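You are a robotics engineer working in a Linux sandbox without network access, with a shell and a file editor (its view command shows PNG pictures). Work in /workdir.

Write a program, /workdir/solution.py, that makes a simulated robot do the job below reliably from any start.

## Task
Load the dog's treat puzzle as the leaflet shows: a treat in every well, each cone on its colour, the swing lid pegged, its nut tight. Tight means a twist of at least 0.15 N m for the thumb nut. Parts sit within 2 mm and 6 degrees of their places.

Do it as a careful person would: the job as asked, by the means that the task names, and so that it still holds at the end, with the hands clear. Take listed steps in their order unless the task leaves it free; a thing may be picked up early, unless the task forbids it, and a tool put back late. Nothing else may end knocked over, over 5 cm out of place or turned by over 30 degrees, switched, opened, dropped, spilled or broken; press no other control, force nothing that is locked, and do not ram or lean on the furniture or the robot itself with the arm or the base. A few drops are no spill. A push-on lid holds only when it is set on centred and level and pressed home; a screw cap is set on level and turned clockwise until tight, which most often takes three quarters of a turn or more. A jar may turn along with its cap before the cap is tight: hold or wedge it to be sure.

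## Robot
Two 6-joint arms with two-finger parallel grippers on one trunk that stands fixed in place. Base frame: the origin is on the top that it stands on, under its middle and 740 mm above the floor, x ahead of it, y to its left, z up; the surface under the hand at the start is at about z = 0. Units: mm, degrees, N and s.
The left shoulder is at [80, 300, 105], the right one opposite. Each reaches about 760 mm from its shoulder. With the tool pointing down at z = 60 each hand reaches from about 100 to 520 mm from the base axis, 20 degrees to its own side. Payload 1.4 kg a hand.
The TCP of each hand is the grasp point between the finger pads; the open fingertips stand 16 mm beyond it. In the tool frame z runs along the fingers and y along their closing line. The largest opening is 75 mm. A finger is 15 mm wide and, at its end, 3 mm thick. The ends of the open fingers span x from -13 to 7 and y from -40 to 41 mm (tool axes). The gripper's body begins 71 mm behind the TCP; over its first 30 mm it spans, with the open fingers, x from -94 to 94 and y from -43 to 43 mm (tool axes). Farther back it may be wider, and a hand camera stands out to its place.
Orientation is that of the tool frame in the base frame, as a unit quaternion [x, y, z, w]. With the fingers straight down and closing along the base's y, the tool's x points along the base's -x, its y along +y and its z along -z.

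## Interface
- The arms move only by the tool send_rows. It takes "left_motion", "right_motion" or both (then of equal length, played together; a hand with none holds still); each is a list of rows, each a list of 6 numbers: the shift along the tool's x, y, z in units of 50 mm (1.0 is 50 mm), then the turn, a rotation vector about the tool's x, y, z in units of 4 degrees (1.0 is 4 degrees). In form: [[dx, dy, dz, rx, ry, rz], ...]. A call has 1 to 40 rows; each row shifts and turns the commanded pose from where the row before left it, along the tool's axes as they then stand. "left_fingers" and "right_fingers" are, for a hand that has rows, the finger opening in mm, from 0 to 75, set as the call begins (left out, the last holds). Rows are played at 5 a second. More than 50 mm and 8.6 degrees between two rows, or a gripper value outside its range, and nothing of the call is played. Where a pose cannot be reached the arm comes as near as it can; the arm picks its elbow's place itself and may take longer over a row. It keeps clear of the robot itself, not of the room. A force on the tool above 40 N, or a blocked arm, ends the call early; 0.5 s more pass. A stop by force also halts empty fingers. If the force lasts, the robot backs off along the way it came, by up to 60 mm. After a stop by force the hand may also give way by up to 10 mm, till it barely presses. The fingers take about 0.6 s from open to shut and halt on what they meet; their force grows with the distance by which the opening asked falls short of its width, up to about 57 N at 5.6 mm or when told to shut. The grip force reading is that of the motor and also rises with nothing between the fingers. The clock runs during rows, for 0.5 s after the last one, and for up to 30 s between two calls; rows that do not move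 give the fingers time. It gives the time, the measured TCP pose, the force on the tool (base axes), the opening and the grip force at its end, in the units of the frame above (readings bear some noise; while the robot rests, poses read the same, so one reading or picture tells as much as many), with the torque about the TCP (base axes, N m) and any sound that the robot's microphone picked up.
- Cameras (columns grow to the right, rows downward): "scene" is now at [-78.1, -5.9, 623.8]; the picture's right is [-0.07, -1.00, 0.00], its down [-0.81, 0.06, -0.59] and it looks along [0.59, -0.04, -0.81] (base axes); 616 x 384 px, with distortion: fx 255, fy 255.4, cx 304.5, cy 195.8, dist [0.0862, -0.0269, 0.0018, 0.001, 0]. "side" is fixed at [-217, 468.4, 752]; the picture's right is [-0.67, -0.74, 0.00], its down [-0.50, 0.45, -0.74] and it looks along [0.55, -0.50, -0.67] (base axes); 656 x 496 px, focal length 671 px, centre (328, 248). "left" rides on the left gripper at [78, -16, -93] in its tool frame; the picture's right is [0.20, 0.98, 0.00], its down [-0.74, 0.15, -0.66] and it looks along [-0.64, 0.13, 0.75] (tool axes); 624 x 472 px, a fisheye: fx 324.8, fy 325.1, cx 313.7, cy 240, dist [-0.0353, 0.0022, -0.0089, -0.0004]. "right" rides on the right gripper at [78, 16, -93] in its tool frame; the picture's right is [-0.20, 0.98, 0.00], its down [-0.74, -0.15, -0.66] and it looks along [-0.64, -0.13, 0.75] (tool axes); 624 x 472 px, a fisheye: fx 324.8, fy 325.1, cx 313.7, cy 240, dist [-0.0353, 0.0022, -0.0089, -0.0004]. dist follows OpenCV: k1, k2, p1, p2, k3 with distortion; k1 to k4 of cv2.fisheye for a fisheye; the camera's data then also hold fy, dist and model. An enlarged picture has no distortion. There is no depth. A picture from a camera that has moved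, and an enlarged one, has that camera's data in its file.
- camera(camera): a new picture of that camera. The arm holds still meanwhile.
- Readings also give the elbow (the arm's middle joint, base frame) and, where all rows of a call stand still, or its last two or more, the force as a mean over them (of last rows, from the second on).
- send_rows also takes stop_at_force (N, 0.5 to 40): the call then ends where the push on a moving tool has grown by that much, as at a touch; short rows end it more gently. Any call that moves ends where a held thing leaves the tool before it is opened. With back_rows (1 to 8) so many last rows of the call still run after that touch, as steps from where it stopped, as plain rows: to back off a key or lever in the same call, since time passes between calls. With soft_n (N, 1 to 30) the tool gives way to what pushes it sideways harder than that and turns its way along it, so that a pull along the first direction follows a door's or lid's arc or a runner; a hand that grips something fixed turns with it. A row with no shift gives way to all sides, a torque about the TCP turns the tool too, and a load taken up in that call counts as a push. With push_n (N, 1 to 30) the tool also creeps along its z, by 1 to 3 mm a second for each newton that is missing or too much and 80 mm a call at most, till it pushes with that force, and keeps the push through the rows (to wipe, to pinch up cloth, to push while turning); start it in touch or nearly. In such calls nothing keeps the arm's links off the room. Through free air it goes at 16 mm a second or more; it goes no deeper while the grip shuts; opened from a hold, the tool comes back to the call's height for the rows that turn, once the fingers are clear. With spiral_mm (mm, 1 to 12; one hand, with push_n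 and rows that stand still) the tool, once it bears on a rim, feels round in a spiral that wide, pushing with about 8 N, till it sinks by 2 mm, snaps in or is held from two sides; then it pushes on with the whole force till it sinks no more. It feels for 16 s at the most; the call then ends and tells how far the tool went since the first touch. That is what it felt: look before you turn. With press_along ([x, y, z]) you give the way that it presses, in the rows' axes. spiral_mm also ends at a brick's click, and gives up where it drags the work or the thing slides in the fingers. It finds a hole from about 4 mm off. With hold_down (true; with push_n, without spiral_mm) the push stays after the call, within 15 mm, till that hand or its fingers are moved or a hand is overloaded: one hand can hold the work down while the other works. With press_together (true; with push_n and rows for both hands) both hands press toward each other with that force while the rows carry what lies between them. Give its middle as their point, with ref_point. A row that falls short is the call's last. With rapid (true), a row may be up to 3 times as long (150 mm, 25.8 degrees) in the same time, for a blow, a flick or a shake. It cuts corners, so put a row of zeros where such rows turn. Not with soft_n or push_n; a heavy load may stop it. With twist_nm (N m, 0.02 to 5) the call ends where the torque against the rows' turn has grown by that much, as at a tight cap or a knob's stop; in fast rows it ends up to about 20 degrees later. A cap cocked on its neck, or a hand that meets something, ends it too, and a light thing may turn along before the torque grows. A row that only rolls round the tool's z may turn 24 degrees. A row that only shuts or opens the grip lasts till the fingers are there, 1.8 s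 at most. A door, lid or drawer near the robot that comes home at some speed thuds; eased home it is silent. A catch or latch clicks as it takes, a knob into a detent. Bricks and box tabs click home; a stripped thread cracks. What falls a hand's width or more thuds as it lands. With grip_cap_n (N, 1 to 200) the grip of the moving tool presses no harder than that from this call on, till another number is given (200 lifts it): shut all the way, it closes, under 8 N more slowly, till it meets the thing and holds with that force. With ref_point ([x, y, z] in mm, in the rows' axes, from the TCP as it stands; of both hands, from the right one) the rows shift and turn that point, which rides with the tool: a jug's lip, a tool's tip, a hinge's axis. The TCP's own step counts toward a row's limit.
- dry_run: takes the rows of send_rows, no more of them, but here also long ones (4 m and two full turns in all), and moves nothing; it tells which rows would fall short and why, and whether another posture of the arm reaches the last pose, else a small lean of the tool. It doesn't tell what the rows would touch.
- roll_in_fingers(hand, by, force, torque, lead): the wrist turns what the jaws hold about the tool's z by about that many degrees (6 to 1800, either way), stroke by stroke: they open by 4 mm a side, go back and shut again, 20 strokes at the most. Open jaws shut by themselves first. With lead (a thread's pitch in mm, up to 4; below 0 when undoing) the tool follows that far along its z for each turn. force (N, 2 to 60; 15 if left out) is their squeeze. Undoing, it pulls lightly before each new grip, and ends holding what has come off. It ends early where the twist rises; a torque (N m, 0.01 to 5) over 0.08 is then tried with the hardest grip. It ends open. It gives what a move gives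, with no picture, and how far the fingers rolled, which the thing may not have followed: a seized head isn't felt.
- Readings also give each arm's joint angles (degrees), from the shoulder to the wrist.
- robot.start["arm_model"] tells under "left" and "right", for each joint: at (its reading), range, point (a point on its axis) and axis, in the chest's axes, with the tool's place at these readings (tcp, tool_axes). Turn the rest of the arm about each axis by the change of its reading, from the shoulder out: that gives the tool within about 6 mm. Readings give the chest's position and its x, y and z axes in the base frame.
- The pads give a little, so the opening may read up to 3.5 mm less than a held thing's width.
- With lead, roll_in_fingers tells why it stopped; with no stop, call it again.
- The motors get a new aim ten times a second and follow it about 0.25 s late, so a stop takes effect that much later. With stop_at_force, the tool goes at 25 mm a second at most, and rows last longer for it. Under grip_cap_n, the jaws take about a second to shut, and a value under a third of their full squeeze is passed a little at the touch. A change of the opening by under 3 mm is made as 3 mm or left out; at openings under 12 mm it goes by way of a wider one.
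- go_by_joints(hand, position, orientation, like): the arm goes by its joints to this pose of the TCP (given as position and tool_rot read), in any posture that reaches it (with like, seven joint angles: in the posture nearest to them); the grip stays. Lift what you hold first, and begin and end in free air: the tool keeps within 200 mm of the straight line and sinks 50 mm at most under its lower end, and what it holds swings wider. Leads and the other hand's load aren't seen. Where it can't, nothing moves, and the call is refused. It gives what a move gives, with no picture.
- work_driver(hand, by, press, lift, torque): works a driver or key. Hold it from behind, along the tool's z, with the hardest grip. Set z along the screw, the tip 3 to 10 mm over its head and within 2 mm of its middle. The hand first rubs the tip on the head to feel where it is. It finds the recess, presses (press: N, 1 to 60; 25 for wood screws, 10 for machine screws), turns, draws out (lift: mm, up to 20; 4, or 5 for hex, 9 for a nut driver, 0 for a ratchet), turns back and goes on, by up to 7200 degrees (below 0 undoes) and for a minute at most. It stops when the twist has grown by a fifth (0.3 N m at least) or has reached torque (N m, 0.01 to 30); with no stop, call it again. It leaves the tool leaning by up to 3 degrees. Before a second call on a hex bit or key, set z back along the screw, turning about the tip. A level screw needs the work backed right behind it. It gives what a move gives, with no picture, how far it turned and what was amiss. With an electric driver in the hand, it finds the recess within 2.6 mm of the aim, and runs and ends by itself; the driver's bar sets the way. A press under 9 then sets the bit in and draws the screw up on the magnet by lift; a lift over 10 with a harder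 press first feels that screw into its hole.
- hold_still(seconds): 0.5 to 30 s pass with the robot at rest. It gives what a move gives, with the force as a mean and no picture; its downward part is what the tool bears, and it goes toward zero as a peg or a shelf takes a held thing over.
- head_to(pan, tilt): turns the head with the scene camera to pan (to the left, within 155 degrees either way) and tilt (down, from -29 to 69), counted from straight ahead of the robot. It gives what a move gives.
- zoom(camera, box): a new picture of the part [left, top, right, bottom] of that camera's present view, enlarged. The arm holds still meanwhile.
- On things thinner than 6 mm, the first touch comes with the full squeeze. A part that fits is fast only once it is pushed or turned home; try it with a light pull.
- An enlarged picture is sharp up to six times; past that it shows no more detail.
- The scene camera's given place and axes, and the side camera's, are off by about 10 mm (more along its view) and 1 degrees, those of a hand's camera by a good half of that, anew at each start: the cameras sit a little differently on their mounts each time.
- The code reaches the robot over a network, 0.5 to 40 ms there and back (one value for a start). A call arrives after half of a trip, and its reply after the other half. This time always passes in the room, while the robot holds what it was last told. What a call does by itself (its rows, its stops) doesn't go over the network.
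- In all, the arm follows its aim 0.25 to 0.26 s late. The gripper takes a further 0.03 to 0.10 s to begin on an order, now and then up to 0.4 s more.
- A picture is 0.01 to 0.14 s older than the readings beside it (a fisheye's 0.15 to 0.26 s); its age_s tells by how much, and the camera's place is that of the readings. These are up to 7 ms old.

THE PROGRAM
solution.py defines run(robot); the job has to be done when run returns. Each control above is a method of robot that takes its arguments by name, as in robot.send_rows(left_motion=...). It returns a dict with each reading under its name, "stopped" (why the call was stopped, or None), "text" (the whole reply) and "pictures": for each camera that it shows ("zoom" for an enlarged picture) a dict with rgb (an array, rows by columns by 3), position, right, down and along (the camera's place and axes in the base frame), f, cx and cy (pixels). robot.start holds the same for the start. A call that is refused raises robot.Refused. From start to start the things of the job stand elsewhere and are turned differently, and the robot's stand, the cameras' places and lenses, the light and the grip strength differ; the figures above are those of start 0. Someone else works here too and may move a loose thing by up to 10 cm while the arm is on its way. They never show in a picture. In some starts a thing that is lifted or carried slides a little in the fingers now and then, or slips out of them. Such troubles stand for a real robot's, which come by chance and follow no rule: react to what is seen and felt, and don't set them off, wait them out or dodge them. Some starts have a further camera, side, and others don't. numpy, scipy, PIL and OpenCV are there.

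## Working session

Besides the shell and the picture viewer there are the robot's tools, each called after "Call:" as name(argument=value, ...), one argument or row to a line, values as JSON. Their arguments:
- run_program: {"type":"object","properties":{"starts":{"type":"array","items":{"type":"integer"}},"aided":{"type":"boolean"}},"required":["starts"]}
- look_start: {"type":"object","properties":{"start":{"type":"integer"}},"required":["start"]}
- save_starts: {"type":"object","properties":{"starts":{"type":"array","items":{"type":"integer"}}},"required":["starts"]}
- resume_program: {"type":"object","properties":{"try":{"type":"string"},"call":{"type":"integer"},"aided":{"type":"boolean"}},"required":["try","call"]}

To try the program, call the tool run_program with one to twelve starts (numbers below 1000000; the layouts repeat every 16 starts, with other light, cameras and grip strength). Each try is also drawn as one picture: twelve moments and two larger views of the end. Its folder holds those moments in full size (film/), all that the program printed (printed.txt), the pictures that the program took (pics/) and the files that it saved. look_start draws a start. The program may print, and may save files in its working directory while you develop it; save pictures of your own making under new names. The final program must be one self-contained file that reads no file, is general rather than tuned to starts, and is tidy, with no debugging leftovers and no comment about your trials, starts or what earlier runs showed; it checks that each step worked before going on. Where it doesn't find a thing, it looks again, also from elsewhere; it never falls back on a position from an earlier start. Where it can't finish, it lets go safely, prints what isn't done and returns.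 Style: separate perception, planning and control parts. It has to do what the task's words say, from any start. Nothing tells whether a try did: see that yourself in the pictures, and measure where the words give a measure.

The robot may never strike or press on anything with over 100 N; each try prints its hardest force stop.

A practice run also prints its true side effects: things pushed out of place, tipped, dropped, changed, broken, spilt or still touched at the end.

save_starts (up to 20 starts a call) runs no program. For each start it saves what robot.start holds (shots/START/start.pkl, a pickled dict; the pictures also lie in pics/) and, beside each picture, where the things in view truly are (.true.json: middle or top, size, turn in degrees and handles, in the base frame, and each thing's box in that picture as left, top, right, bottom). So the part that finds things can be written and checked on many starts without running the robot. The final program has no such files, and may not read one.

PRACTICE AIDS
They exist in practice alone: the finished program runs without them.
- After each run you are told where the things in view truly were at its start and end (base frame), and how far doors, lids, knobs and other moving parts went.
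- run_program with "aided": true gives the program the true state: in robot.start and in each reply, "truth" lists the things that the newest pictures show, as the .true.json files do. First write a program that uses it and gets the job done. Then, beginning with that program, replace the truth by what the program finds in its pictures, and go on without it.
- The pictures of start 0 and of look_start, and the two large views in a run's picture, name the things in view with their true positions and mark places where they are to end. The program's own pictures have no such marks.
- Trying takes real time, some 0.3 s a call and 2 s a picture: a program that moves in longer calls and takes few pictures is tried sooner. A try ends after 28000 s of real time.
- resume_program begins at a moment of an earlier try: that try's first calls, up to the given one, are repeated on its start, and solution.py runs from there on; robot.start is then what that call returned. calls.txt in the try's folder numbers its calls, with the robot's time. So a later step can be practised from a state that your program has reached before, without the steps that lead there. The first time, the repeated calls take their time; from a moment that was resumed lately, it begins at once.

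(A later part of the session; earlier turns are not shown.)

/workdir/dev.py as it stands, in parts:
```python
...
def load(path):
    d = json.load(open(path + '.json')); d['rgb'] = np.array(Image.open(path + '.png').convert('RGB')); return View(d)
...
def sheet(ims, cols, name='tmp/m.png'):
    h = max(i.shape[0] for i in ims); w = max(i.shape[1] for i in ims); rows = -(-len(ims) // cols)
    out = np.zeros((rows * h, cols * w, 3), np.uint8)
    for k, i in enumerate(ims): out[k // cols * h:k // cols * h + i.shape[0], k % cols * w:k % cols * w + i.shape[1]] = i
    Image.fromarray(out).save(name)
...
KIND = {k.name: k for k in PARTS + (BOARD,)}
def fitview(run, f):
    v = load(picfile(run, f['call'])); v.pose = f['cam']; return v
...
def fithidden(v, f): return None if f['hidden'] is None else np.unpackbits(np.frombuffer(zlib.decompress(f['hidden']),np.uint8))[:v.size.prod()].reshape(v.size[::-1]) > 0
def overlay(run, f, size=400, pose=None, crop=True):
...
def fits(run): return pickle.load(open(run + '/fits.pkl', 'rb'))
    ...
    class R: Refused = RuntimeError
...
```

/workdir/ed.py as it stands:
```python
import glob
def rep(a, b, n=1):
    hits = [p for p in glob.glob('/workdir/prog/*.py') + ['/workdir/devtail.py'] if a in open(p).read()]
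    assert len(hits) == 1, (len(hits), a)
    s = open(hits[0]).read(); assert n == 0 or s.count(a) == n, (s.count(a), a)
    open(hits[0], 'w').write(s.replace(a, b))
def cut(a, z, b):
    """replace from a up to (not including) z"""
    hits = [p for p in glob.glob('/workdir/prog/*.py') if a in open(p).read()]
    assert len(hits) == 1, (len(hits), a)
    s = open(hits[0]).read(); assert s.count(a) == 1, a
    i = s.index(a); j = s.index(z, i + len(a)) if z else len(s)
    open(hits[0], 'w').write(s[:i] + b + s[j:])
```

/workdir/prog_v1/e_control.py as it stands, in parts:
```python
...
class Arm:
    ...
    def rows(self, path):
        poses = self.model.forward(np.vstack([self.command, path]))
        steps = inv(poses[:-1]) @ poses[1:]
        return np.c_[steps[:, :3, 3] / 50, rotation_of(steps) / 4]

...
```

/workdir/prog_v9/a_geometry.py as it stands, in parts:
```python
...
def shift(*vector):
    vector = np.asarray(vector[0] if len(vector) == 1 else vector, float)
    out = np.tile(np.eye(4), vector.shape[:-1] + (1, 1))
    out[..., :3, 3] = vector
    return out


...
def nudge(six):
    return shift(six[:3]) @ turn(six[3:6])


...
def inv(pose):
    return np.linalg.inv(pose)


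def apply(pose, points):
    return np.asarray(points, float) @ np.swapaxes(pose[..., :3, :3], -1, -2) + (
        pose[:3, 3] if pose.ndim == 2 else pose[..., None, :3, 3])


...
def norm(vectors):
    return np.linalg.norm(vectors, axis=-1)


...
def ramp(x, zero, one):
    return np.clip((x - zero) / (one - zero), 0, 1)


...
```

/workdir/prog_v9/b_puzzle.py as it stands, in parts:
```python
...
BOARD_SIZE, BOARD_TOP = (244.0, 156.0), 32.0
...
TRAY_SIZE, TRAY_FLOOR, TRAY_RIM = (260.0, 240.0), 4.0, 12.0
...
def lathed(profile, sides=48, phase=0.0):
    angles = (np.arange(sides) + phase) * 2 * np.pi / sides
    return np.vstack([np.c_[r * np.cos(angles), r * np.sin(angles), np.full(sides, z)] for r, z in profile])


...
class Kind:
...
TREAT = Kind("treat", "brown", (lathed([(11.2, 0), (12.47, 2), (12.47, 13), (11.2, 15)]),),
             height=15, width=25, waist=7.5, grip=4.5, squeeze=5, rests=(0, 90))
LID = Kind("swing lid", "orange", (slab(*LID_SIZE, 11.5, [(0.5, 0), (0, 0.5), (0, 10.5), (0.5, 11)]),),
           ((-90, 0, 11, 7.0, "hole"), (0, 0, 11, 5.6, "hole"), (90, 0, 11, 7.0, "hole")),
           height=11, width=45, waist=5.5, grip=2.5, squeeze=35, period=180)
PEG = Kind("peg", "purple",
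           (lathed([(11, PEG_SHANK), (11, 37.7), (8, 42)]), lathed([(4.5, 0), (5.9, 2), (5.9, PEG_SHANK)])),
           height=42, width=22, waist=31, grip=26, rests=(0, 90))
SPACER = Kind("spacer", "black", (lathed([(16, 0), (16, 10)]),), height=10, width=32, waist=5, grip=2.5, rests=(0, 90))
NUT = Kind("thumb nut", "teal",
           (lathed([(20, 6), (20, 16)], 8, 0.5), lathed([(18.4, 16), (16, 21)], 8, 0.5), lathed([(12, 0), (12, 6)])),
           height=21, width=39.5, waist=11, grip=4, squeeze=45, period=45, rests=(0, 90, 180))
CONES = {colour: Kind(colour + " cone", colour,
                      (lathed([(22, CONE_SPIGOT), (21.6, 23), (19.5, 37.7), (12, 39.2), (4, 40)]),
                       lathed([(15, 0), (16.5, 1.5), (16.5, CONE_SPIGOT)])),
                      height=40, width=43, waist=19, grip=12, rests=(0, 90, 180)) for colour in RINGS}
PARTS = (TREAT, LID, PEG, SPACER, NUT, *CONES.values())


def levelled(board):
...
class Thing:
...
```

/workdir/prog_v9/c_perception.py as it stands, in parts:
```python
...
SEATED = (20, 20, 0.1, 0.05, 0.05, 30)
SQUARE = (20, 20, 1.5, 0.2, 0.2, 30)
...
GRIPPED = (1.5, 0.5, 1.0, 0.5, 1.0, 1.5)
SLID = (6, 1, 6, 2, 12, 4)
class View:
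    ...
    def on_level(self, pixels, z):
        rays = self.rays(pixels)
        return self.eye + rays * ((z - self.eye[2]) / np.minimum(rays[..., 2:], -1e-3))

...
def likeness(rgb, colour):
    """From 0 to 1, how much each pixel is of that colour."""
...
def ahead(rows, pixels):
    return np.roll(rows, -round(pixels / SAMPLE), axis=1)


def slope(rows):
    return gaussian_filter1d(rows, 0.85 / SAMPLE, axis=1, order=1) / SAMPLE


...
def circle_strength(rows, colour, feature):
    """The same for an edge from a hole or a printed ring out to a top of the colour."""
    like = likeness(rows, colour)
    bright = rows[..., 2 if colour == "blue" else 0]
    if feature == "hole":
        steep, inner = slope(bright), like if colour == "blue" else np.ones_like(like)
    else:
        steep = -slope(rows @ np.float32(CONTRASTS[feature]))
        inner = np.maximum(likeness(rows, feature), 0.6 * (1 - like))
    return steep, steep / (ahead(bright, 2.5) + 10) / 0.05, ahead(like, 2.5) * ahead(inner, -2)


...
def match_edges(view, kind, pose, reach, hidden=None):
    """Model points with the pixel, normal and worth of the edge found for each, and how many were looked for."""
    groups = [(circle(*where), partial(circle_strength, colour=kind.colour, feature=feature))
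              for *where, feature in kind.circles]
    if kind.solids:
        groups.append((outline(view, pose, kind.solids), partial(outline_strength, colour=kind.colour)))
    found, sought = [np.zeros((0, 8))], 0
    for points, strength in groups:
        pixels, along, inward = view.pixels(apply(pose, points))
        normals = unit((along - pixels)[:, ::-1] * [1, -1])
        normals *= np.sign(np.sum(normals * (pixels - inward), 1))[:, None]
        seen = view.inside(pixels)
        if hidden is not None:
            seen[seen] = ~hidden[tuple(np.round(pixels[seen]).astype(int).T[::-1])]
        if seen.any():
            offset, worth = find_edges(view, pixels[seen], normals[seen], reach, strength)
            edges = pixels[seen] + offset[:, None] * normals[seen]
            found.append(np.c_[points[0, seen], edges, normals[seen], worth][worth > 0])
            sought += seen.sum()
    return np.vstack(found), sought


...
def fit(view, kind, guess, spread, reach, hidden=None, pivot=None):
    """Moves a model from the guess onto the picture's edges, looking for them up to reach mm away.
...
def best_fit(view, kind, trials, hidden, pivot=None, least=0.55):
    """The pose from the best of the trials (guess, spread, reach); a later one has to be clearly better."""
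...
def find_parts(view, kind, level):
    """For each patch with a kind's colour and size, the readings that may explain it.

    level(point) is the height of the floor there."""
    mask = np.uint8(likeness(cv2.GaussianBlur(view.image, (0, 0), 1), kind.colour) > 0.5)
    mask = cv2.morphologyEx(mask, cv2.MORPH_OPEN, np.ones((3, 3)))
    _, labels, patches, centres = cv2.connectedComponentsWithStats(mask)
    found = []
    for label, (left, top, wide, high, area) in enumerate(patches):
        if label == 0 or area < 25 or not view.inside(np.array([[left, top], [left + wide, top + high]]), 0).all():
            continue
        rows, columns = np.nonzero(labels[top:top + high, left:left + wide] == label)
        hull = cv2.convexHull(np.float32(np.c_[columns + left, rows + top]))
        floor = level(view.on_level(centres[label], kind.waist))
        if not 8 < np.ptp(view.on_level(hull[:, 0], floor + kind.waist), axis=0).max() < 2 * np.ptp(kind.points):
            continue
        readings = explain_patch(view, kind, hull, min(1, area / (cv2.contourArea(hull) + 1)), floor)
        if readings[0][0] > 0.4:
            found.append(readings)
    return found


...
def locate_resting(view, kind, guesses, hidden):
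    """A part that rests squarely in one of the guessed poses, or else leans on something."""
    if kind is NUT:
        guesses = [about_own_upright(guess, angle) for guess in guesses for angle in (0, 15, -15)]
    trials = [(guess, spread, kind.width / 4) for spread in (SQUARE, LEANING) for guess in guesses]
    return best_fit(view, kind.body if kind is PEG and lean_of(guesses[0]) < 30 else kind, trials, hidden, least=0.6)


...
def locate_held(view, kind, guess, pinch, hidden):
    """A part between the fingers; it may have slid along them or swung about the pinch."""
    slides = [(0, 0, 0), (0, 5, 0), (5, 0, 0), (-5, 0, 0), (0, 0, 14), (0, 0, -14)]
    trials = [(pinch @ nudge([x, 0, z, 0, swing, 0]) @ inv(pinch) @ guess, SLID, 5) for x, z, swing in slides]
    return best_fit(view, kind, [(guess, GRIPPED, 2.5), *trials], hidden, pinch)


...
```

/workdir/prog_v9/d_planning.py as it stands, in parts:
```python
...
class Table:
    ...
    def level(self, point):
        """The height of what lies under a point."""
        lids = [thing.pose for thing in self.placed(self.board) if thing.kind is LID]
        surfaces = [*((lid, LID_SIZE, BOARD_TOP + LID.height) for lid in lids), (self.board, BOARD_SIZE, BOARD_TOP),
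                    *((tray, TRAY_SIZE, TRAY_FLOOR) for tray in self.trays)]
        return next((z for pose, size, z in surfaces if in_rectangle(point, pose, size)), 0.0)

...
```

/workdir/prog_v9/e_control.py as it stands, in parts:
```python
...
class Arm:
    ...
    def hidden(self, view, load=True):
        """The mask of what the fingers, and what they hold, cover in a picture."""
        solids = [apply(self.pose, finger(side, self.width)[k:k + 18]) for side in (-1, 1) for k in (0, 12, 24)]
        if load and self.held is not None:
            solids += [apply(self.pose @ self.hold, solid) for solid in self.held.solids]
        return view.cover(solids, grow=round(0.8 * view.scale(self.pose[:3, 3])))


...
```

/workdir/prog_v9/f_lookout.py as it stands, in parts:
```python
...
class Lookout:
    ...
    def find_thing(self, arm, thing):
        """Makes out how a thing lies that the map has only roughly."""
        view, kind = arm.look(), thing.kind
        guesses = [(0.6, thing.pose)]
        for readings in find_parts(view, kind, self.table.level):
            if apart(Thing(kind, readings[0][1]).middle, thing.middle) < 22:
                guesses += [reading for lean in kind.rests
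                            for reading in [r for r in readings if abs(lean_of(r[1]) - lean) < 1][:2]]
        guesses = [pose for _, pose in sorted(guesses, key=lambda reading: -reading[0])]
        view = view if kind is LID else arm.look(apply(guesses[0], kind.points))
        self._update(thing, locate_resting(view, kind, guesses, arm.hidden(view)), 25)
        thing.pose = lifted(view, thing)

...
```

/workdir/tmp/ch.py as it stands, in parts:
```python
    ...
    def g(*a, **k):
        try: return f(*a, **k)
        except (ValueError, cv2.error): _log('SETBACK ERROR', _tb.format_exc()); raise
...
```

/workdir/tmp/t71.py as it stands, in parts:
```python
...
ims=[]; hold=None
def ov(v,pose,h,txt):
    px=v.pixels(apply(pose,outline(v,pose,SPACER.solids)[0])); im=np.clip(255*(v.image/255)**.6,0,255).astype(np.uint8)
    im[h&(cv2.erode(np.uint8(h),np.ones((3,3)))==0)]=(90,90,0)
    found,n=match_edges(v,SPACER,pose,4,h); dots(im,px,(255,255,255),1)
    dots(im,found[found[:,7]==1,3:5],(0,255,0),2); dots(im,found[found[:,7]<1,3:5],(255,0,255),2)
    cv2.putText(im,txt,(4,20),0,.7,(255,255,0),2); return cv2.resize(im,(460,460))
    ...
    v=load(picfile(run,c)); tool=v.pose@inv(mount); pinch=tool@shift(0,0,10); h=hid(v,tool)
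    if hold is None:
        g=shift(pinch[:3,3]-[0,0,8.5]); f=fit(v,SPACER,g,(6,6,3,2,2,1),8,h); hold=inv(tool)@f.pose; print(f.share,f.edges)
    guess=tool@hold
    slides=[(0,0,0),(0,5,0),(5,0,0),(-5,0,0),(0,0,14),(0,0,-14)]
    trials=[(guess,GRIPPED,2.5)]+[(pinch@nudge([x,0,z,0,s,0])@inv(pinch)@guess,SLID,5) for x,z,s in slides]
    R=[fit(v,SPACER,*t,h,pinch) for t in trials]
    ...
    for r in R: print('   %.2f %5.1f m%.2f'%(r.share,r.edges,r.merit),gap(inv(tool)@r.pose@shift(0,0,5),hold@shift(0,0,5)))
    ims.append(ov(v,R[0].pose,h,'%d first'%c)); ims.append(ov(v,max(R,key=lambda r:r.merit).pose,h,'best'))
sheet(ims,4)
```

```bash
cd /workdir && cat > tmp/ed71.py <<'EOF'
from ed import *
rep('''SPACER = Kind("spacer", "black", (lathed([(16, 0), (16, 10)]),), height=10, width=32, waist=5, grip=2.5, rests=(0, 90))
''','''SPACER = Kind("spacer", "black", (lathed([(16, 0), (16, 10)]),), ((0, 0, 10, 5.6, "hole"), (0, 0, 10, -16, "flank")),
              height=10, width=32, waist=5, grip=2.5, rests=(0, 90))
''')
rep('''    """The same for an edge from a hole or a printed ring out to a top of the colour."""
    like = likeness(rows, colour)
''','''    """The same for an edge from a hole, a flank or a printed ring to a top of the colour."""
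    if colour == "black":
        steep = norm(slope(rows))
        return steep, steep / (rows.mean(2) + 15) / 0.04, ramp(np.ptp(ahead(rows, 3), axis=2), 30, 18)
    like = likeness(rows, colour)
''')
rep('''              for *where, feature in kind.circles]
''','''              for *where, feature in kind.circles if apply(inv(pose), view.eye)[2] > where[2]]
''')
EOF
PYTHONPATH=.:$PYTHONPATH python3 tmp/ed71.py && sed -i 's/f=fit(v,SPACER,g,(6,6,3,2,2,1),8,h); hold=inv(tool)@f.pose/f=max((fit(v,SPACER,pinch@nudge([x,0,z,0,0,0])@inv(pinch)@g,(6,6,6,8,12,1),5,h) for x in (-5,0,5) for z in (0,5)),key=lambda f:f.merit); hold=inv(tool)@f.pose/; s/(0,0,14),(0,0,-14)\]/(0,0,14),(0,0,-14),(-6.6,3.4,15)]/' tmp/t71.py && PYTHONPATH=.:$PYTHONPATH python3 tmp/t71.py
```

```text
0.5953020134228189 88.7
472
   0.66  97.7 m6.57 [-1.05 -0.23  1.13 -0.   -0.    0.11]
   0.64  96.0 m6.31 [-2.1   0.01  2.92  0.3  -2.25 -2.25]
   0.61  95.0 m5.94 [  0.1   -1.09   1.75   0.38 -10.51   0.71]
   0.66 103.0 m6.74 [  1.11  -1.74   1.07  -1.4  -14.25   1.32]
   0.68 103.0 m6.92 [-10.25   1.45   9.63  -0.67   7.47  -2.63]
   0.63  97.0 m6.20 [ 2.68 -2.88 -3.68  0.02  6.01  4.41]
   0.69  99.8 m6.92 [ -5.5   -0.33   1.91   0.73 -12.94   0.2 ]
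   0.72 108.0 m7.48 [-9.35  1.03  9.54 -1.23  3.6  -1.05]
476
   0.63  92.0 m6.00 [-0.84 -0.42  0.95 -0.24 -0.72  0.31]
   0.61  89.0 m5.71 [-1.29 -0.28  1.58 -0.88 -0.89 -0.22]
   0.60  88.0 m5.65 [ -7.9   -0.47  10.74  -3.12 -12.82   3.26]
   0.59  92.7 m5.72 [  0.5   -1.18   1.25   0.77 -10.35  -1.05]
   0.71 106.0 m7.28 [-9.4   1.11  9.02 -1.58  5.83 -0.56]
   0.72 108.0 m7.43 [-3.41 -0.91  4.44 -3.17 -5.07  3.18]
   0.63  93.0 m6.06 [-8.1   0.49  9.01 -1.17 -0.57 -0.77]
   0.68 100.0 m6.76 [-11.46   0.72  12.55  -2.4   -0.07  -0.19]
482
   0.62  91.0 m5.91 [-0.34 -0.55  0.54 -0.16 -0.73  0.49]
   0.66  97.0 m6.50 [-9.34  0.26 11.6  -2.19 -7.18  0.34]
   0.53  81.0 m4.80 [ -7.3   -0.92  10.47  -2.63 -14.31   2.28]
   0.60  94.0 m5.84 [  0.65  -1.11   1.1    0.62 -10.26  -0.63]
   0.67 100.0 m6.67 [-9.99  1.01 10.23 -1.7   3.68 -1.73]
   0.60  93.0 m5.82 [ 0.34 -0.83  0.33 -0.73 -4.38  1.71]
   0.72 107.0 m7.48 [-9.73  0.55 11.47 -1.72 -3.48 -1.43]
   0.72 104.0 m7.31 [-10.64   0.39  11.94  -3.24  -1.76   0.85]
489
   0.59  86.7 m5.49 [-0.74 -0.37  0.9  -0.14 -0.75  0.1 ]
   0.62  91.4 m5.90 [-0.73 -0.57  1.47 -0.32 -3.64  0.12]
   0.61  95.2 m5.99 [ 0.26 -1.36  1.37 -1.54 -9.96  2.35]
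   0.57  88.8 m5.36 [  0.54  -1.44   1.81  -1.42 -14.2    0.69]
   0.67 102.0 m6.73 [-10.78   1.69  10.04  -2.51   7.87  -0.63]
   0.61  93.2 m5.84 [-0.01 -1.23  0.65 -1.2  -4.24  2.16]
   0.66  97.0 m6.45 [-9.75  0.55 11.14 -2.03 -1.92 -1.16]
   0.70 101.0 m7.00 [-10.6    0.23  11.34  -3.58   0.37   1.93]
493
   0.58  85.4 m5.37 [-0.68 -0.42  0.84 -0.09 -0.6   0.06]
   0.61  90.1 m5.78 [-1.93 -0.15  2.93  0.2  -3.41 -1.71]
   0.57  87.8 m5.34 [ 0.09 -1.23  1.35 -1.53 -9.19  3.86]
   0.60  92.4 m5.73 [  0.44  -1.06   1.4    0.2  -10.68  -0.33]
   0.64  96.0 m6.27 [-9.79  1.13  9.77 -1.62  4.87 -1.64]
   0.63  97.2 m6.18 [ 2.47 -2.92 -1.18  3.05 11.08  1.31]
   0.48  69.0 m3.98 [ -5.81  -0.3    2.57  -0.56 -17.02  -0.07]
   0.80 116.0 m8.62 [-11.2    0.43  12.56  -2.94  -2.11   0.82]
```

View /workdir/tmp/m.png

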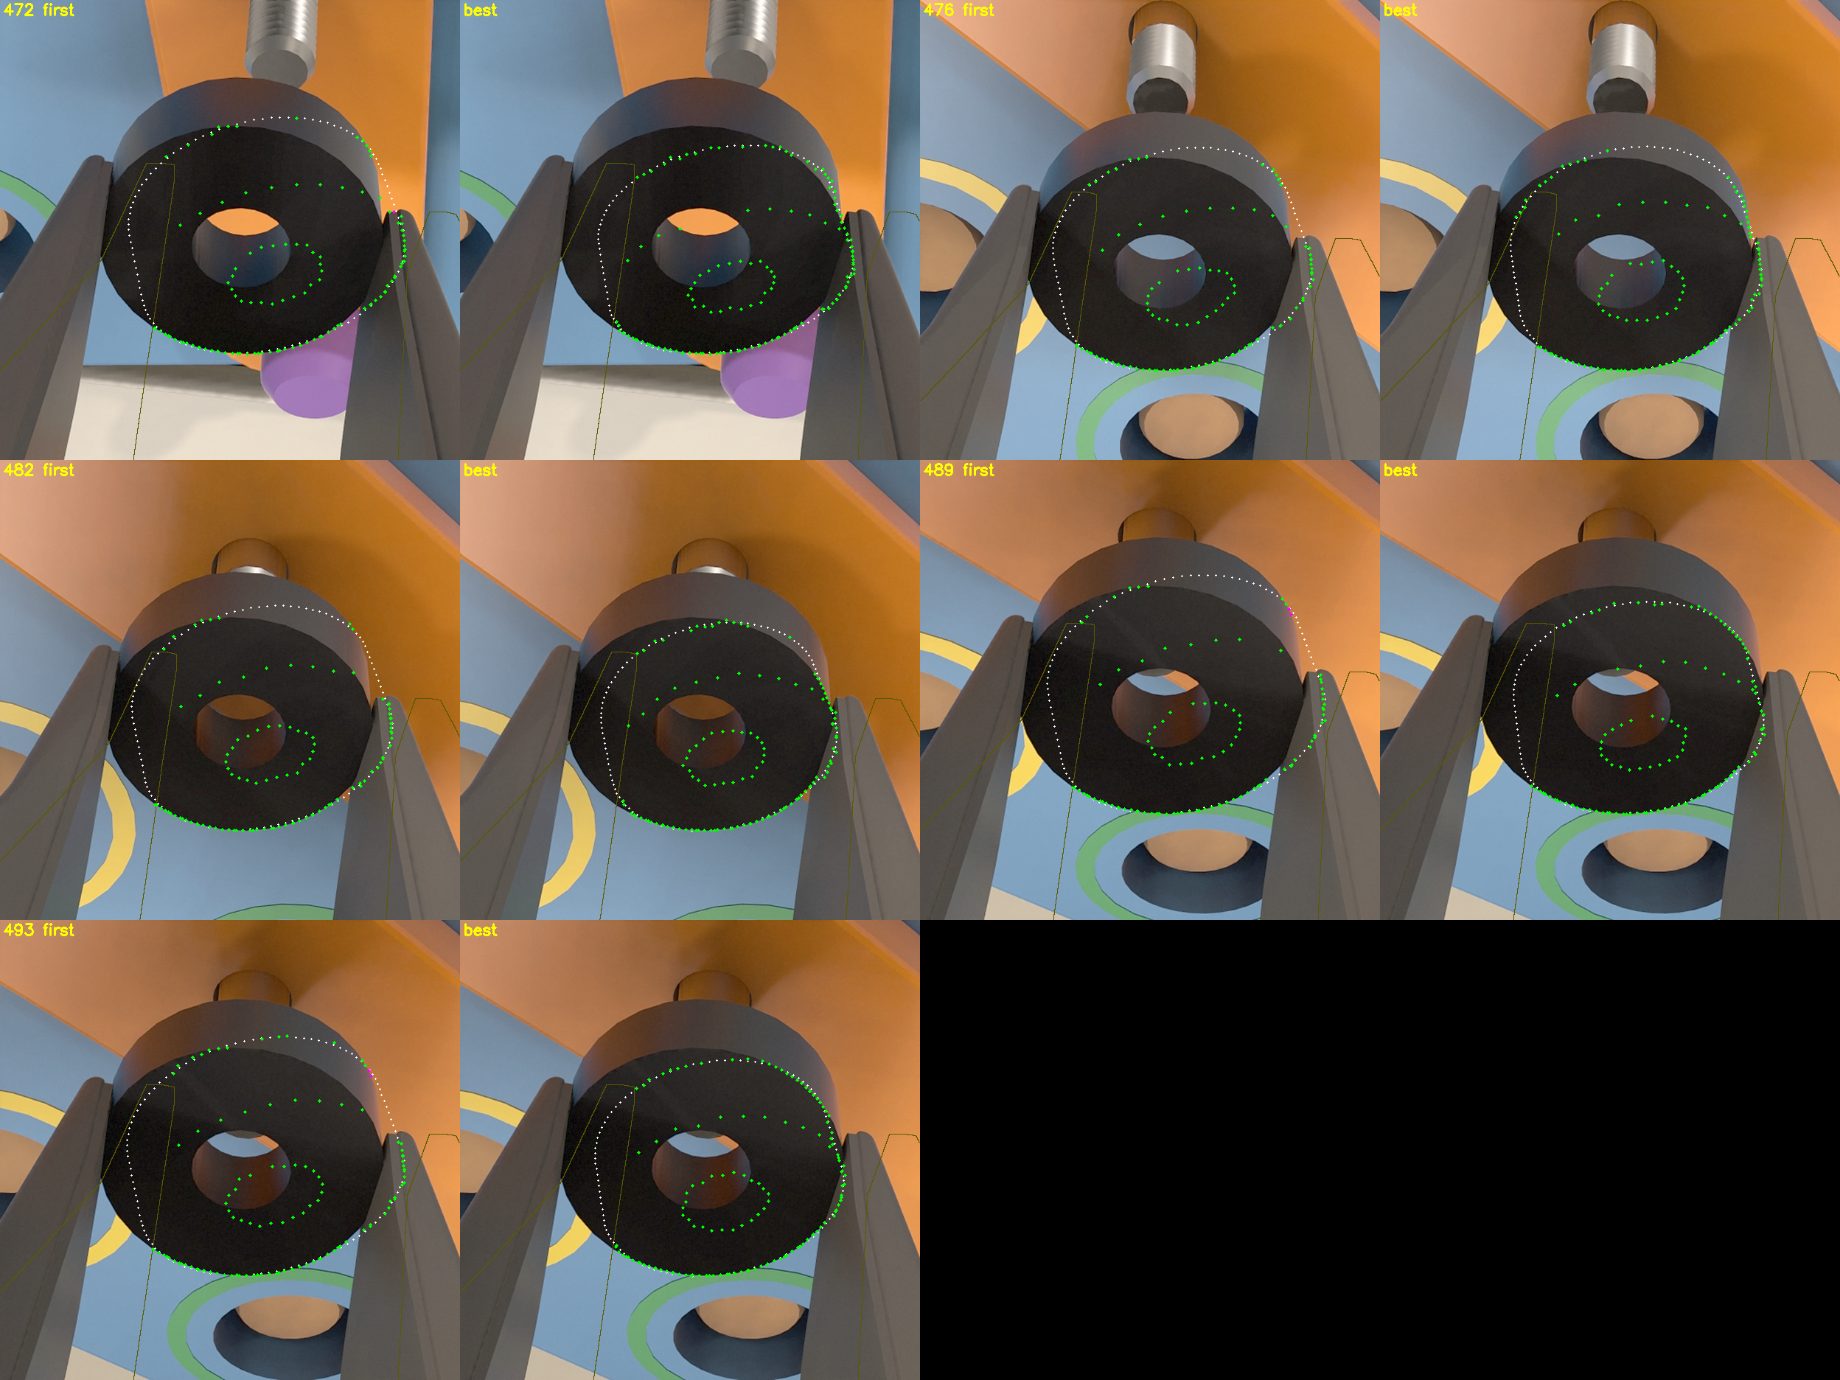

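```bash
cd /workdir && python3 - <<'EOF'
from ed import *
rep("return steep, steep / (rows.mean(2) + 15) / 0.04, ramp(np.ptp(ahead(rows, 3), axis=2), 30, 18)","return steep, steep / (rows.mean(2) + 40) / 0.09, ramp(np.ptp(ahead(rows, 3), axis=2), 30, 18)")
s=open('tmp/t71.py').read()
a=s.index("    if hold is None:"); b=s.index("    guess=tool@hold")
s=s[:a]+'''    if hold is None:
        OLD=replace(SPACER,circles=()); g=shift(pinch[:3,3]-[0,0,8.5]); f=fit(v,OLD,g,(6,6,3,2,2,1),8,h)
        f=fit(v,OLD,pinch@nudge([5,0,0,0,0,0])@inv(pinch)@f.pose,SLID,5,h,pinch); hold=inv(tool)@f.pose; print(f.share,f.edges)
        f=fit(v,SPACER,f.pose,(9,9,9,20,20,20),2,h,pinch); hold=inv(tool)@f.pose; print(f.share,f.edges)
'''+s[b:]
s=s.replace("ims.append(ov(v,R[0].pose,h,'%d first'%c)); ims.append(ov(v,max(R,key=lambda r:r.merit).pose,h,'best'))","ims.append(ov(v,R[0].pose,h,'%d first'%c)); ims.append(ov(v,R[-1].pose,h,'wrong'))")
open('tmp/t71.py','w').write(s)
EOF
PYTHONPATH=.:$PYTHONPATH python3 tmp/t71.py
```

```text
0.9518518518518518 102.8
0.9265060240963856 153.8
472
   0.91 148.5 m11.03 [-0.06  0.01  0.08  0.02 -0.03  0.33]
   0.90 148.5 m10.97 [-0.03  0.01  0.04  0.07 -0.    1.45]
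   0.90 148.5 m10.97 [-0.03  0.    0.05  0.05  0.    1.32]
   0.59  99.2 m5.92 [ -0.84   0.03   2.51   2.18 -29.65   2.82]
   0.58  90.0 m5.51 [-6.17  0.19  3.19  3.47 15.21 -2.64]
   0.90 148.5 m10.97 [-0.03  0.01  0.04  0.07  0.01  1.41]
   0.90 148.5 m10.97 [-0.04  0.01  0.06  0.04 -0.01  1.38]
   0.59  92.0 m5.69 [-5.9   0.15  2.88  2.47 15.67 -3.53]
476
   0.82 135.0 m9.56 [-0.1  -0.02  0.11  0.05 -0.04  0.26]
   0.83 137.0 m9.72 [-0.11 -0.01  0.13  0.11 -0.07  1.11]
   0.82 136.0 m9.61 [-0.11 -0.01  0.13  0.11 -0.07  1.13]
   0.81 134.3 m9.43 [-0.1  -0.01  0.11  0.06 -0.05  1.1 ]
   0.54  83.0 m4.91 [-6.26  0.18  3.34  3.2  15.09 -2.64]
   0.81 133.3 m9.33 [-0.12 -0.01  0.14  0.1  -0.1  -0.25]
   0.81 134.3 m9.43 [-0.12 -0.01  0.15  0.1  -0.12 -0.14]
   0.58  88.0 m5.40 [-6.41  0.23  3.49  3.51 14.97 -5.38]
482
   0.78 129.1 m8.89 [-0.05 -0.01  0.05 -0.02  0.01  0.3 ]
   0.77 126.8 m8.65 [-0.09 -0.01  0.11  0.   -0.06 -0.25]
   0.77 126.8 m8.65 [-0.1  -0.01  0.12  0.   -0.07 -0.31]
   0.77 127.8 m8.76 [-0.09 -0.01  0.1   0.   -0.06 -0.51]
   0.55  86.0 m5.11 [-6.18  0.15  3.24  2.88 15.25 -3.11]
   0.79 128.8 m8.91 [-0.06 -0.01  0.07  0.   -0.01  0.82]
   0.77 126.8 m8.65 [-0.09 -0.01  0.11 -0.   -0.07 -0.25]
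   0.56  87.0 m5.27 [-6.17  0.18  3.2   3.15 15.29 -4.15]
489
   0.83 136.7 m9.75 [-0.06 -0.01  0.07  0.05 -0.04  0.39]
   0.86 142.8 m10.28 [-0.02 -0.01  0.01 -0.06 -0.03 -0.57]
   0.86 141.8 m10.23 [-0.02 -0.01  0.01 -0.06 -0.04 -0.58]
   0.83 136.8 m9.70 [-0.05 -0.01  0.07  0.02 -0.05 -0.08]
   0.60  92.0 m5.73 [-6.09  0.18  3.11  3.17 15.35 -2.48]
   0.85 140.8 m10.13 [-0.05 -0.01  0.06 -0.01 -0.05  0.23]
   0.86 142.8 m10.28 [-0.02 -0.01  0.02 -0.06 -0.04 -0.54]
   0.59  91.0 m5.67 [-6.28  0.2   3.31  3.5  15.07 -5.05]
493
   0.83 135.7 m9.64 [-0.08 -0.01  0.11  0.04 -0.05  0.47]
   0.83 136.7 m9.75 [-0.06 -0.01  0.09  0.06 -0.06  1.27]
   0.84 138.1 m9.84 [-0.07 -0.01  0.1   0.1  -0.08  0.19]
   0.86 142.4 m10.30 [ 0.01 -0.02 -0.02 -0.01 -0.02 -1.02]
   0.60  93.0 m5.82 [-6.19  0.19  3.21  3.62 15.19 -2.64]
   0.87 143.4 m10.41 [ 0.02 -0.03 -0.02  0.02  0.01 -0.65]
   0.87 144.1 m10.48 [ 0.02 -0.03 -0.02  0.03 -0.02 -0.76]
   0.60  92.0 m5.77 [-6.2   0.19  3.22  3.38 15.26 -4.92]
```

View /workdir/tmp/m.png

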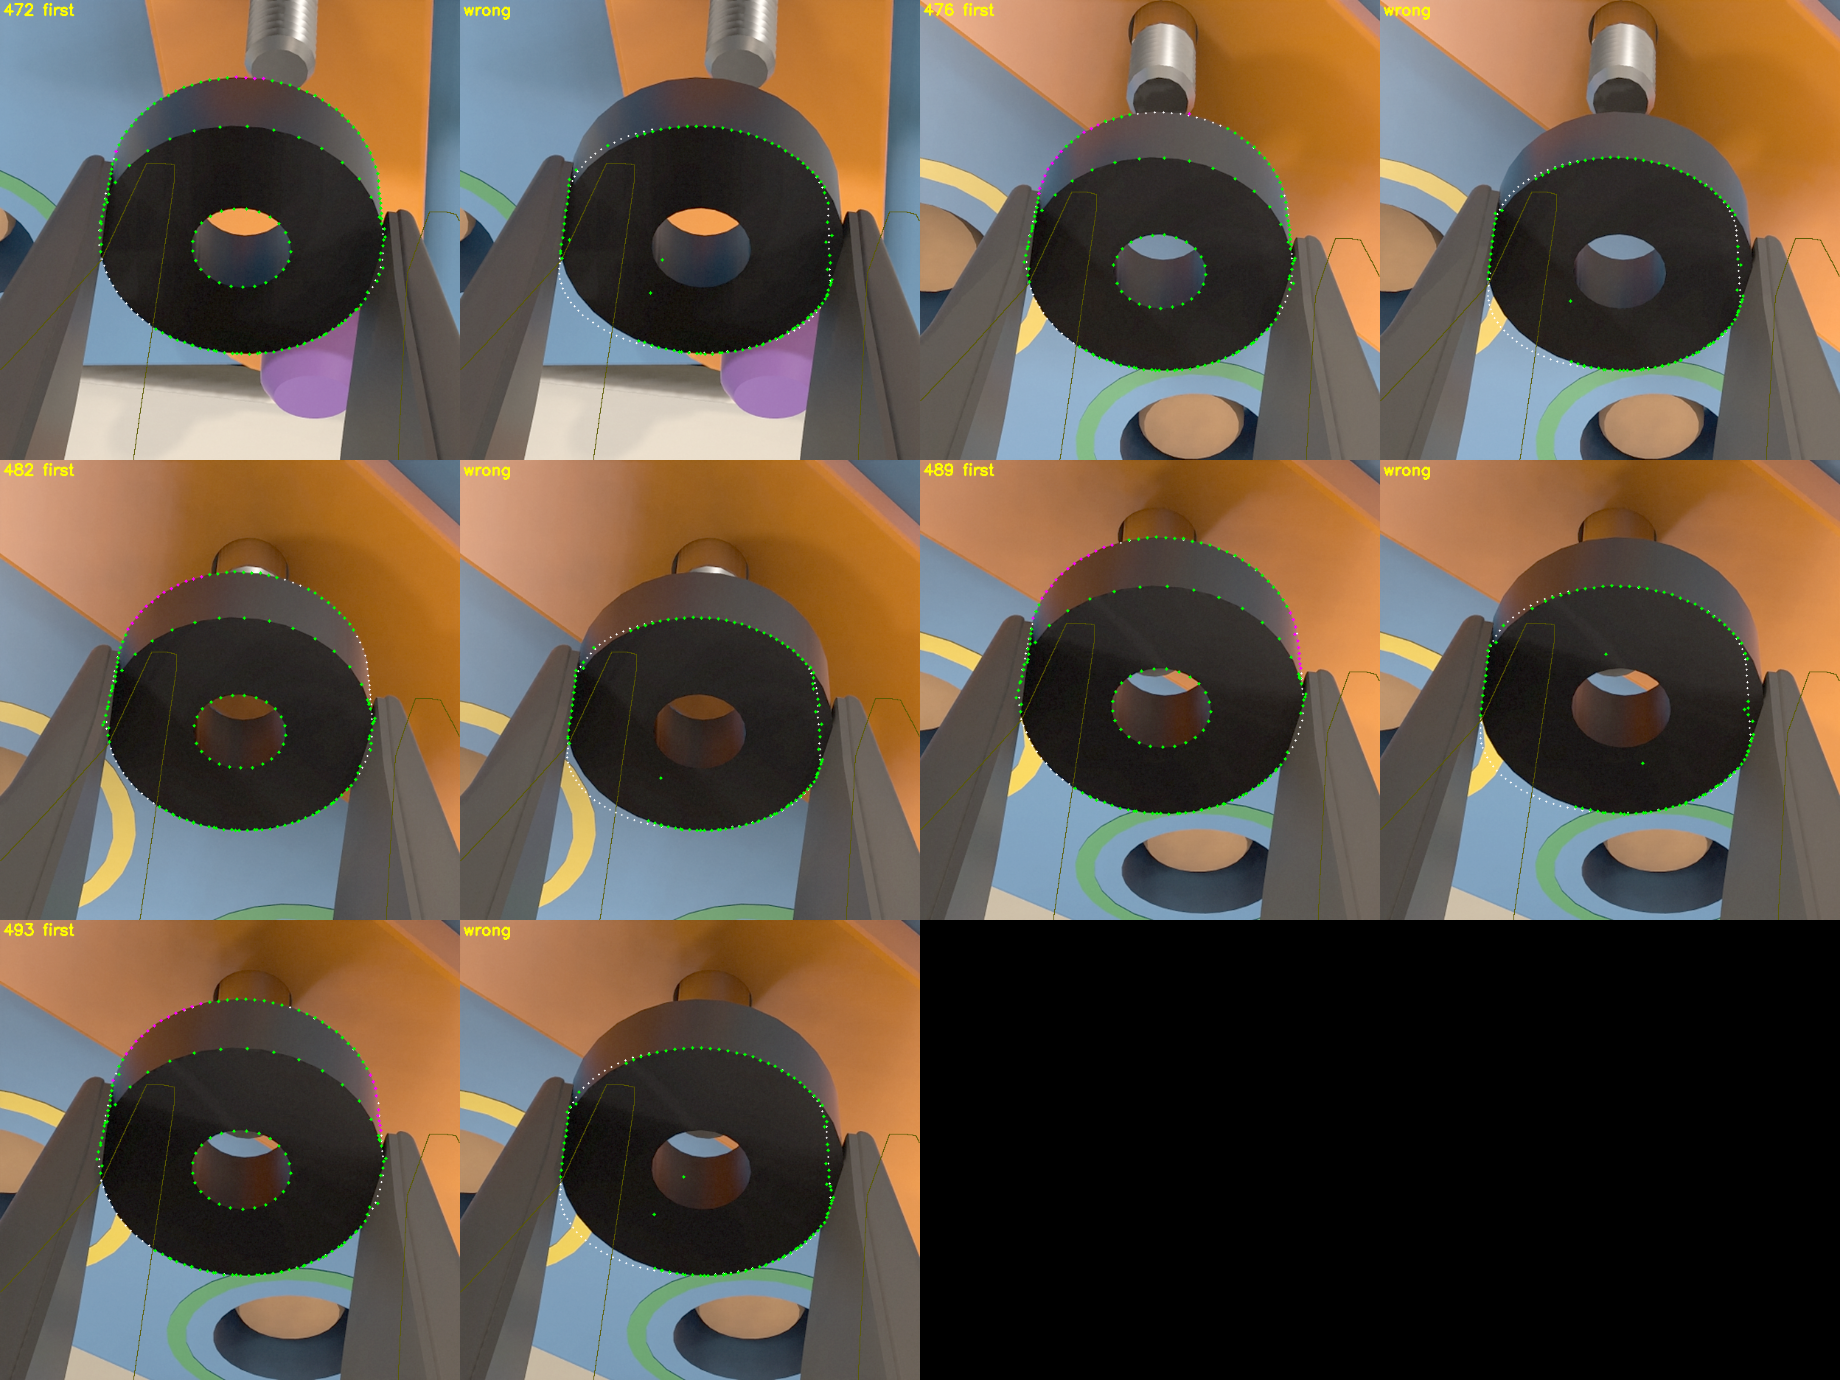

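```bash
cd /workdir && cat > tmp/t72.py <<'EOF'
exec(open('dev.py').read())
OLD=replace(SPACER,circles=()); rows=[]
runs=sorted(p[:-9] for p in glob.glob('runs/0[3-5]*/fits.pkl'))[int(sys.argv[1])::2]
for run in runs:
    try: F=[f for f in fits(run) if f['kind']=='spacer']
    except Exception as e: continue
    for c in sorted({f['call'] for f in F}):
        G=[f for f in F if f['call']==c]; f=G[0]
        try: v=fitview(run,f)
        except Exception: continue
        h=fithidden(v,f); mode={GRIPPED:'held',SEATED:'placed',SQUARE:'rest'}.get(tuple(f['spread']))
        if mode is None or (h is not None and h.shape!=v.image.shape[:2]): continue
        out=[]
        for k in (OLD,SPACER):
            if mode=='held': p=locate_held(v,k,f['guess'],f['pivot'],h)
            elif mode=='placed': p=best_fit(v,k,[(f['guess'],SEATED,5)],h)
            else: p=locate_resting(v,k,[g['guess'] for g in G if tuple(g['spread'])==SQUARE],h)
            out.append((p,0 if p is None else fit(v,k,p,(.01,)*6,0.5,h).share))
        (a,sa),(b,sb)=out
        d=np.full(2,np.nan) if a is None or b is None else np.r_[norm((a-b)[:3,3]+5*(a-b)[:3,2]),np.degrees(np.arccos(min(1,abs(a[:3,2]@b[:3,2]))))]
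        rows.append((run,c,mode,sa,sb,*d,a,b,f))
pickle.dump(rows,open('tmp/r72_%s.pkl'%sys.argv[1],'wb'))
EOF
export PYTHONPATH=.:$PYTHONPATH; time (OMP_NUM_THREADS=1 python3 tmp/t72.py 0 & OMP_NUM_THREADS=1 python3 tmp/t72.py 1; wait)
cat > tmp/t73.py <<'EOF'
exec(open('dev.py').read())
R=sum((pickle.load(open('tmp/r72_%d.pkl'%i,'rb')) for i in (0,1)),[])
for m in ('held','rest','placed'):
    A=np.array([r[3:7] for r in R if r[2]==m]); print(m,len(A),'none old/new',(A[:,0]==0).sum(),(A[:,1]==0).sum())
    print('  pct',*[np.nanpercentile(A[:,i],[0,5,25,50,75,95,100]) for i in range(4)],sep='\n   ')
bad=[r for r in R if r[4]<0.68 or not r[5]<1.5 or r[6]>3]
for r in bad: print(r[0][5:],r[1],r[2],np.array(r[3:7]))
ims=[]
for r in bad[:12]:
    for p in r[7:9]: ims.append(overlay(r[0],r[9],300,pose=r[9]['guess'] if p is None else p))
sheet(ims,6)
EOF
python3 tmp/t73.py
```

```text
held 228 none old/new 0 0
  pct
   [0.73 0.82 0.88 0.9  0.94 0.99 1.  ]
   [0.82 0.86 0.9  0.93 0.94 0.97 0.99]
   [ 0.01  0.02  0.05  0.08  0.12  0.37 12.22]
   [ 0.06  0.15  0.27  0.34  0.41  1.49 13.82]
rest 134 none old/new 0 0
  pct
   [0.85 0.89 0.94 0.96 0.97 1.   1.  ]
   [0.86 0.9  0.92 0.94 0.95 0.97 0.99]
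   [0.   0.01 0.03 0.05 0.07 0.15 0.78]
   [0.01 0.01 0.02 0.03 0.04 0.07 0.12]
placed 67 none old/new 0 0
  pct
   [0.72 0.78 0.81 0.83 0.84 0.86 0.87]
   [0.74 0.8  0.82 0.83 0.85 0.86 0.87]
   [0.   0.   0.01 0.01 0.02 0.04 0.12]
   [0.   0.   0.   0.   0.01 0.02 0.03]
056_start97 440 held [0.78 0.83 0.39 3.43]
032_start46 455 held [ 0.84  0.89 12.22 13.76]
032_start46 470 held [ 0.87  0.88 11.94 13.82]
real	0m40.921s
user	1m13.866s
sys	0m0.310s
```

View /workdir/tmp/m.png

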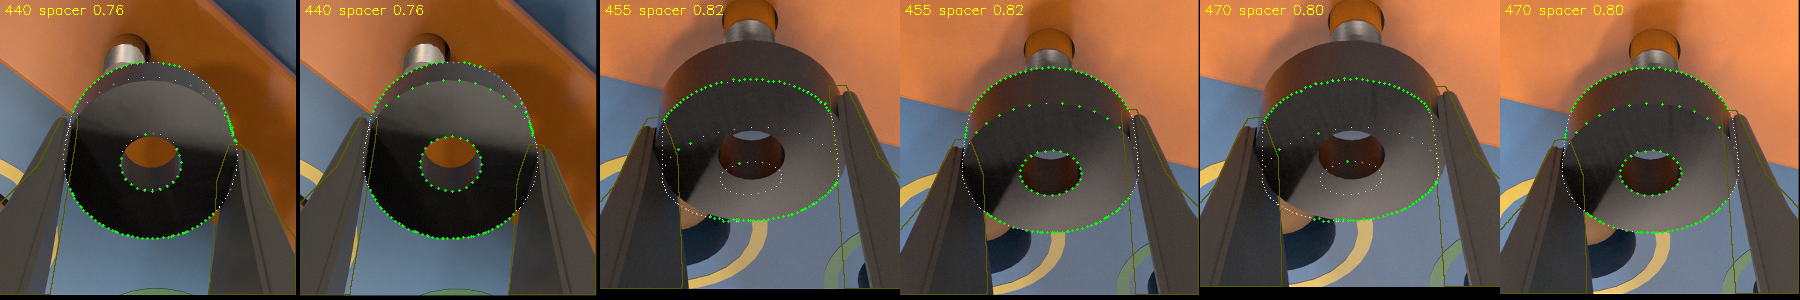

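```bash
cd /workdir && export PYTHONPATH=.:$PYTHONPATH; cat > tmp/ed72.py <<'EOF'
from ed import *
rep('''        floor = level(view.on_level(centres[label], kind.waist))
''','''        floor = next(z for z in FLOORS if level(view.on_level(centres[label], z + kind.waist)) >= z)
''')
rep('''    level(point) is the height of the floor there."""''','''    level(point) is the height of the floor there; a part stands on the first floor that the line of sight meets."""''')
rep('''PARTS = (TREAT, LID, PEG, SPACER, NUT, *CONES.values())
''','''PARTS = (TREAT, LID, PEG, SPACER, NUT, *CONES.values())
FLOORS = (BOARD_TOP + LID.height, BOARD_TOP, TRAY_FLOOR, 0.0)   # on which a part may lie, the highest first
''')
rep('''        guesses = [(0.6, thing.pose)]
''','''        guesses, within = [(0.6, thing.pose)], max(22, kind.width - 3)
''')
rep('''thing.middle) < 22:
''','''thing.middle) < within:
''')
rep('''guesses, arm.hidden(view)), 25)''','''guesses, arm.hidden(view)), within + 3)''')
EOF
python3 tmp/ed72.py && cat > tmp/t74.py <<'EOF'
exec(open('dev.py').read())
ims=[]
for run in sorted(p[:-9] for p in glob.glob('runs/0[45]*/fits.pkl')):
    F=fits(run)
    calls=sorted({f['call'] for f in F if tuple(f['spread'])==GRIPPED})
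    for c in calls:
        G=[f for f in F if f['call']==c]; best=None
        for f in G:
            if best is None or f['share']*f['edges']**.5>1.1*best['share']*best['edges']**.5: best=f
        k=KIND[best['kind']]; a,b=G[0]['guess'],best['pose']
        d=norm(Thing(k,a).middle-Thing(k,b).middle); t=np.degrees(np.arccos(min(1,a[:3,2]@b[:3,2])))
        if t>6 or d>4.5:
            print(run[5:],c,k.name,'%.1f mm %.1f deg share %.2f first %.2f'%(d,t,best['share'],G[0]['share']))
            if best['share']<0.85: 
                try: ims.append(overlay(run,best,300))
                except Exception as e: print(e)
print(len(ims)); sheet(ims[:24],6)
EOF
python3 tmp/t74.py | awk '{print}' | tail -70
```

```text
044_start70 498 thumb nut 7.6 mm 1.3 deg share 0.69 first 0.59
044_start70 510 thumb nut 8.7 mm 5.3 deg share 0.82 first 0.70
045_start36 319 peg 2.1 mm 9.6 deg share 0.83 first 0.77
045_start36 323 peg 2.4 mm 9.7 deg share 0.84 first 0.72
045_start36 327 peg 2.8 mm 12.8 deg share 0.83 first 0.81
045_start36 331 peg 2.8 mm 12.8 deg share 0.82 first 0.67
045_start36 335 peg 2.9 mm 14.9 deg share 0.80 first 0.79
045_start36 339 peg 3.0 mm 15.0 deg share 0.81 first 0.59
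045_start36 373 peg 2.7 mm 6.1 deg share 0.76 first 0.72
045_start36 378 peg 2.6 mm 10.2 deg share 0.74 first 0.73
045_start36 385 peg 5.5 mm 16.3 deg share 0.74 first 0.60
045_start36 392 peg 5.0 mm 13.7 deg share 0.80 first 0.74
045_start36 399 peg 5.0 mm 13.7 deg share 0.74 first 0.61
045_start36 403 peg 4.5 mm 10.8 deg share 0.77 first 0.72
045_start67 356 peg 5.4 mm 2.2 deg share 0.92 first 0.35
045_start73 313 peg 1.8 mm 10.0 deg share 0.81 first 0.81
045_start73 318 peg 1.8 mm 10.1 deg share 0.82 first 0.72
045_start86 467 thumb nut 1.4 mm 16.8 deg share 0.71 first 0.41
045_start86 472 thumb nut 4.4 mm 18.0 deg share 0.98 first 0.80
046_start102 437 thumb nut 4.2 mm 7.8 deg share 0.86 first 0.34
046_start76 379 peg 2.2 mm 7.4 deg share 0.73 first 0.69
046_start76 383 peg 3.0 mm 12.6 deg share 0.67 first 0.65
046_start76 389 peg 3.4 mm 18.7 deg share 0.75 first 0.45
046_start76 395 peg 1.5 mm 6.1 deg share 0.79 first 0.72
046_start90 334 peg 1.2 mm 10.7 deg share 0.78 first 0.74
046_start90 338 peg 2.5 mm 6.9 deg share 0.67 first 0.61
046_start90 345 peg 3.1 mm 17.3 deg share 0.81 first 0.41
046_start90 380 peg 0.3 mm 6.4 deg share 0.79 first 0.70
046_start93 355 peg 1.8 mm 11.9 deg share 0.81 first 0.81
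046_start93 359 peg 1.8 mm 12.0 deg share 0.84 first 0.53
056_start121 340 peg 1.6 mm 9.1 deg share 0.82 first 0.81
056_start152 346 peg 2.4 mm 12.7 deg share 0.79 first 0.77
056_start152 350 peg 2.3 mm 12.8 deg share 0.78 first 0.60
056_start94 144 treat 2.3 mm 6.7 deg share 0.84 first 0.79
31
```

Call:
save_starts(
  starts=[113],
)

```text
shots/113: start.pkl, pics/000_scene.true.json, pics/000_right.true.json, pics/000_left.true.json, pics/000_side.true.json
```

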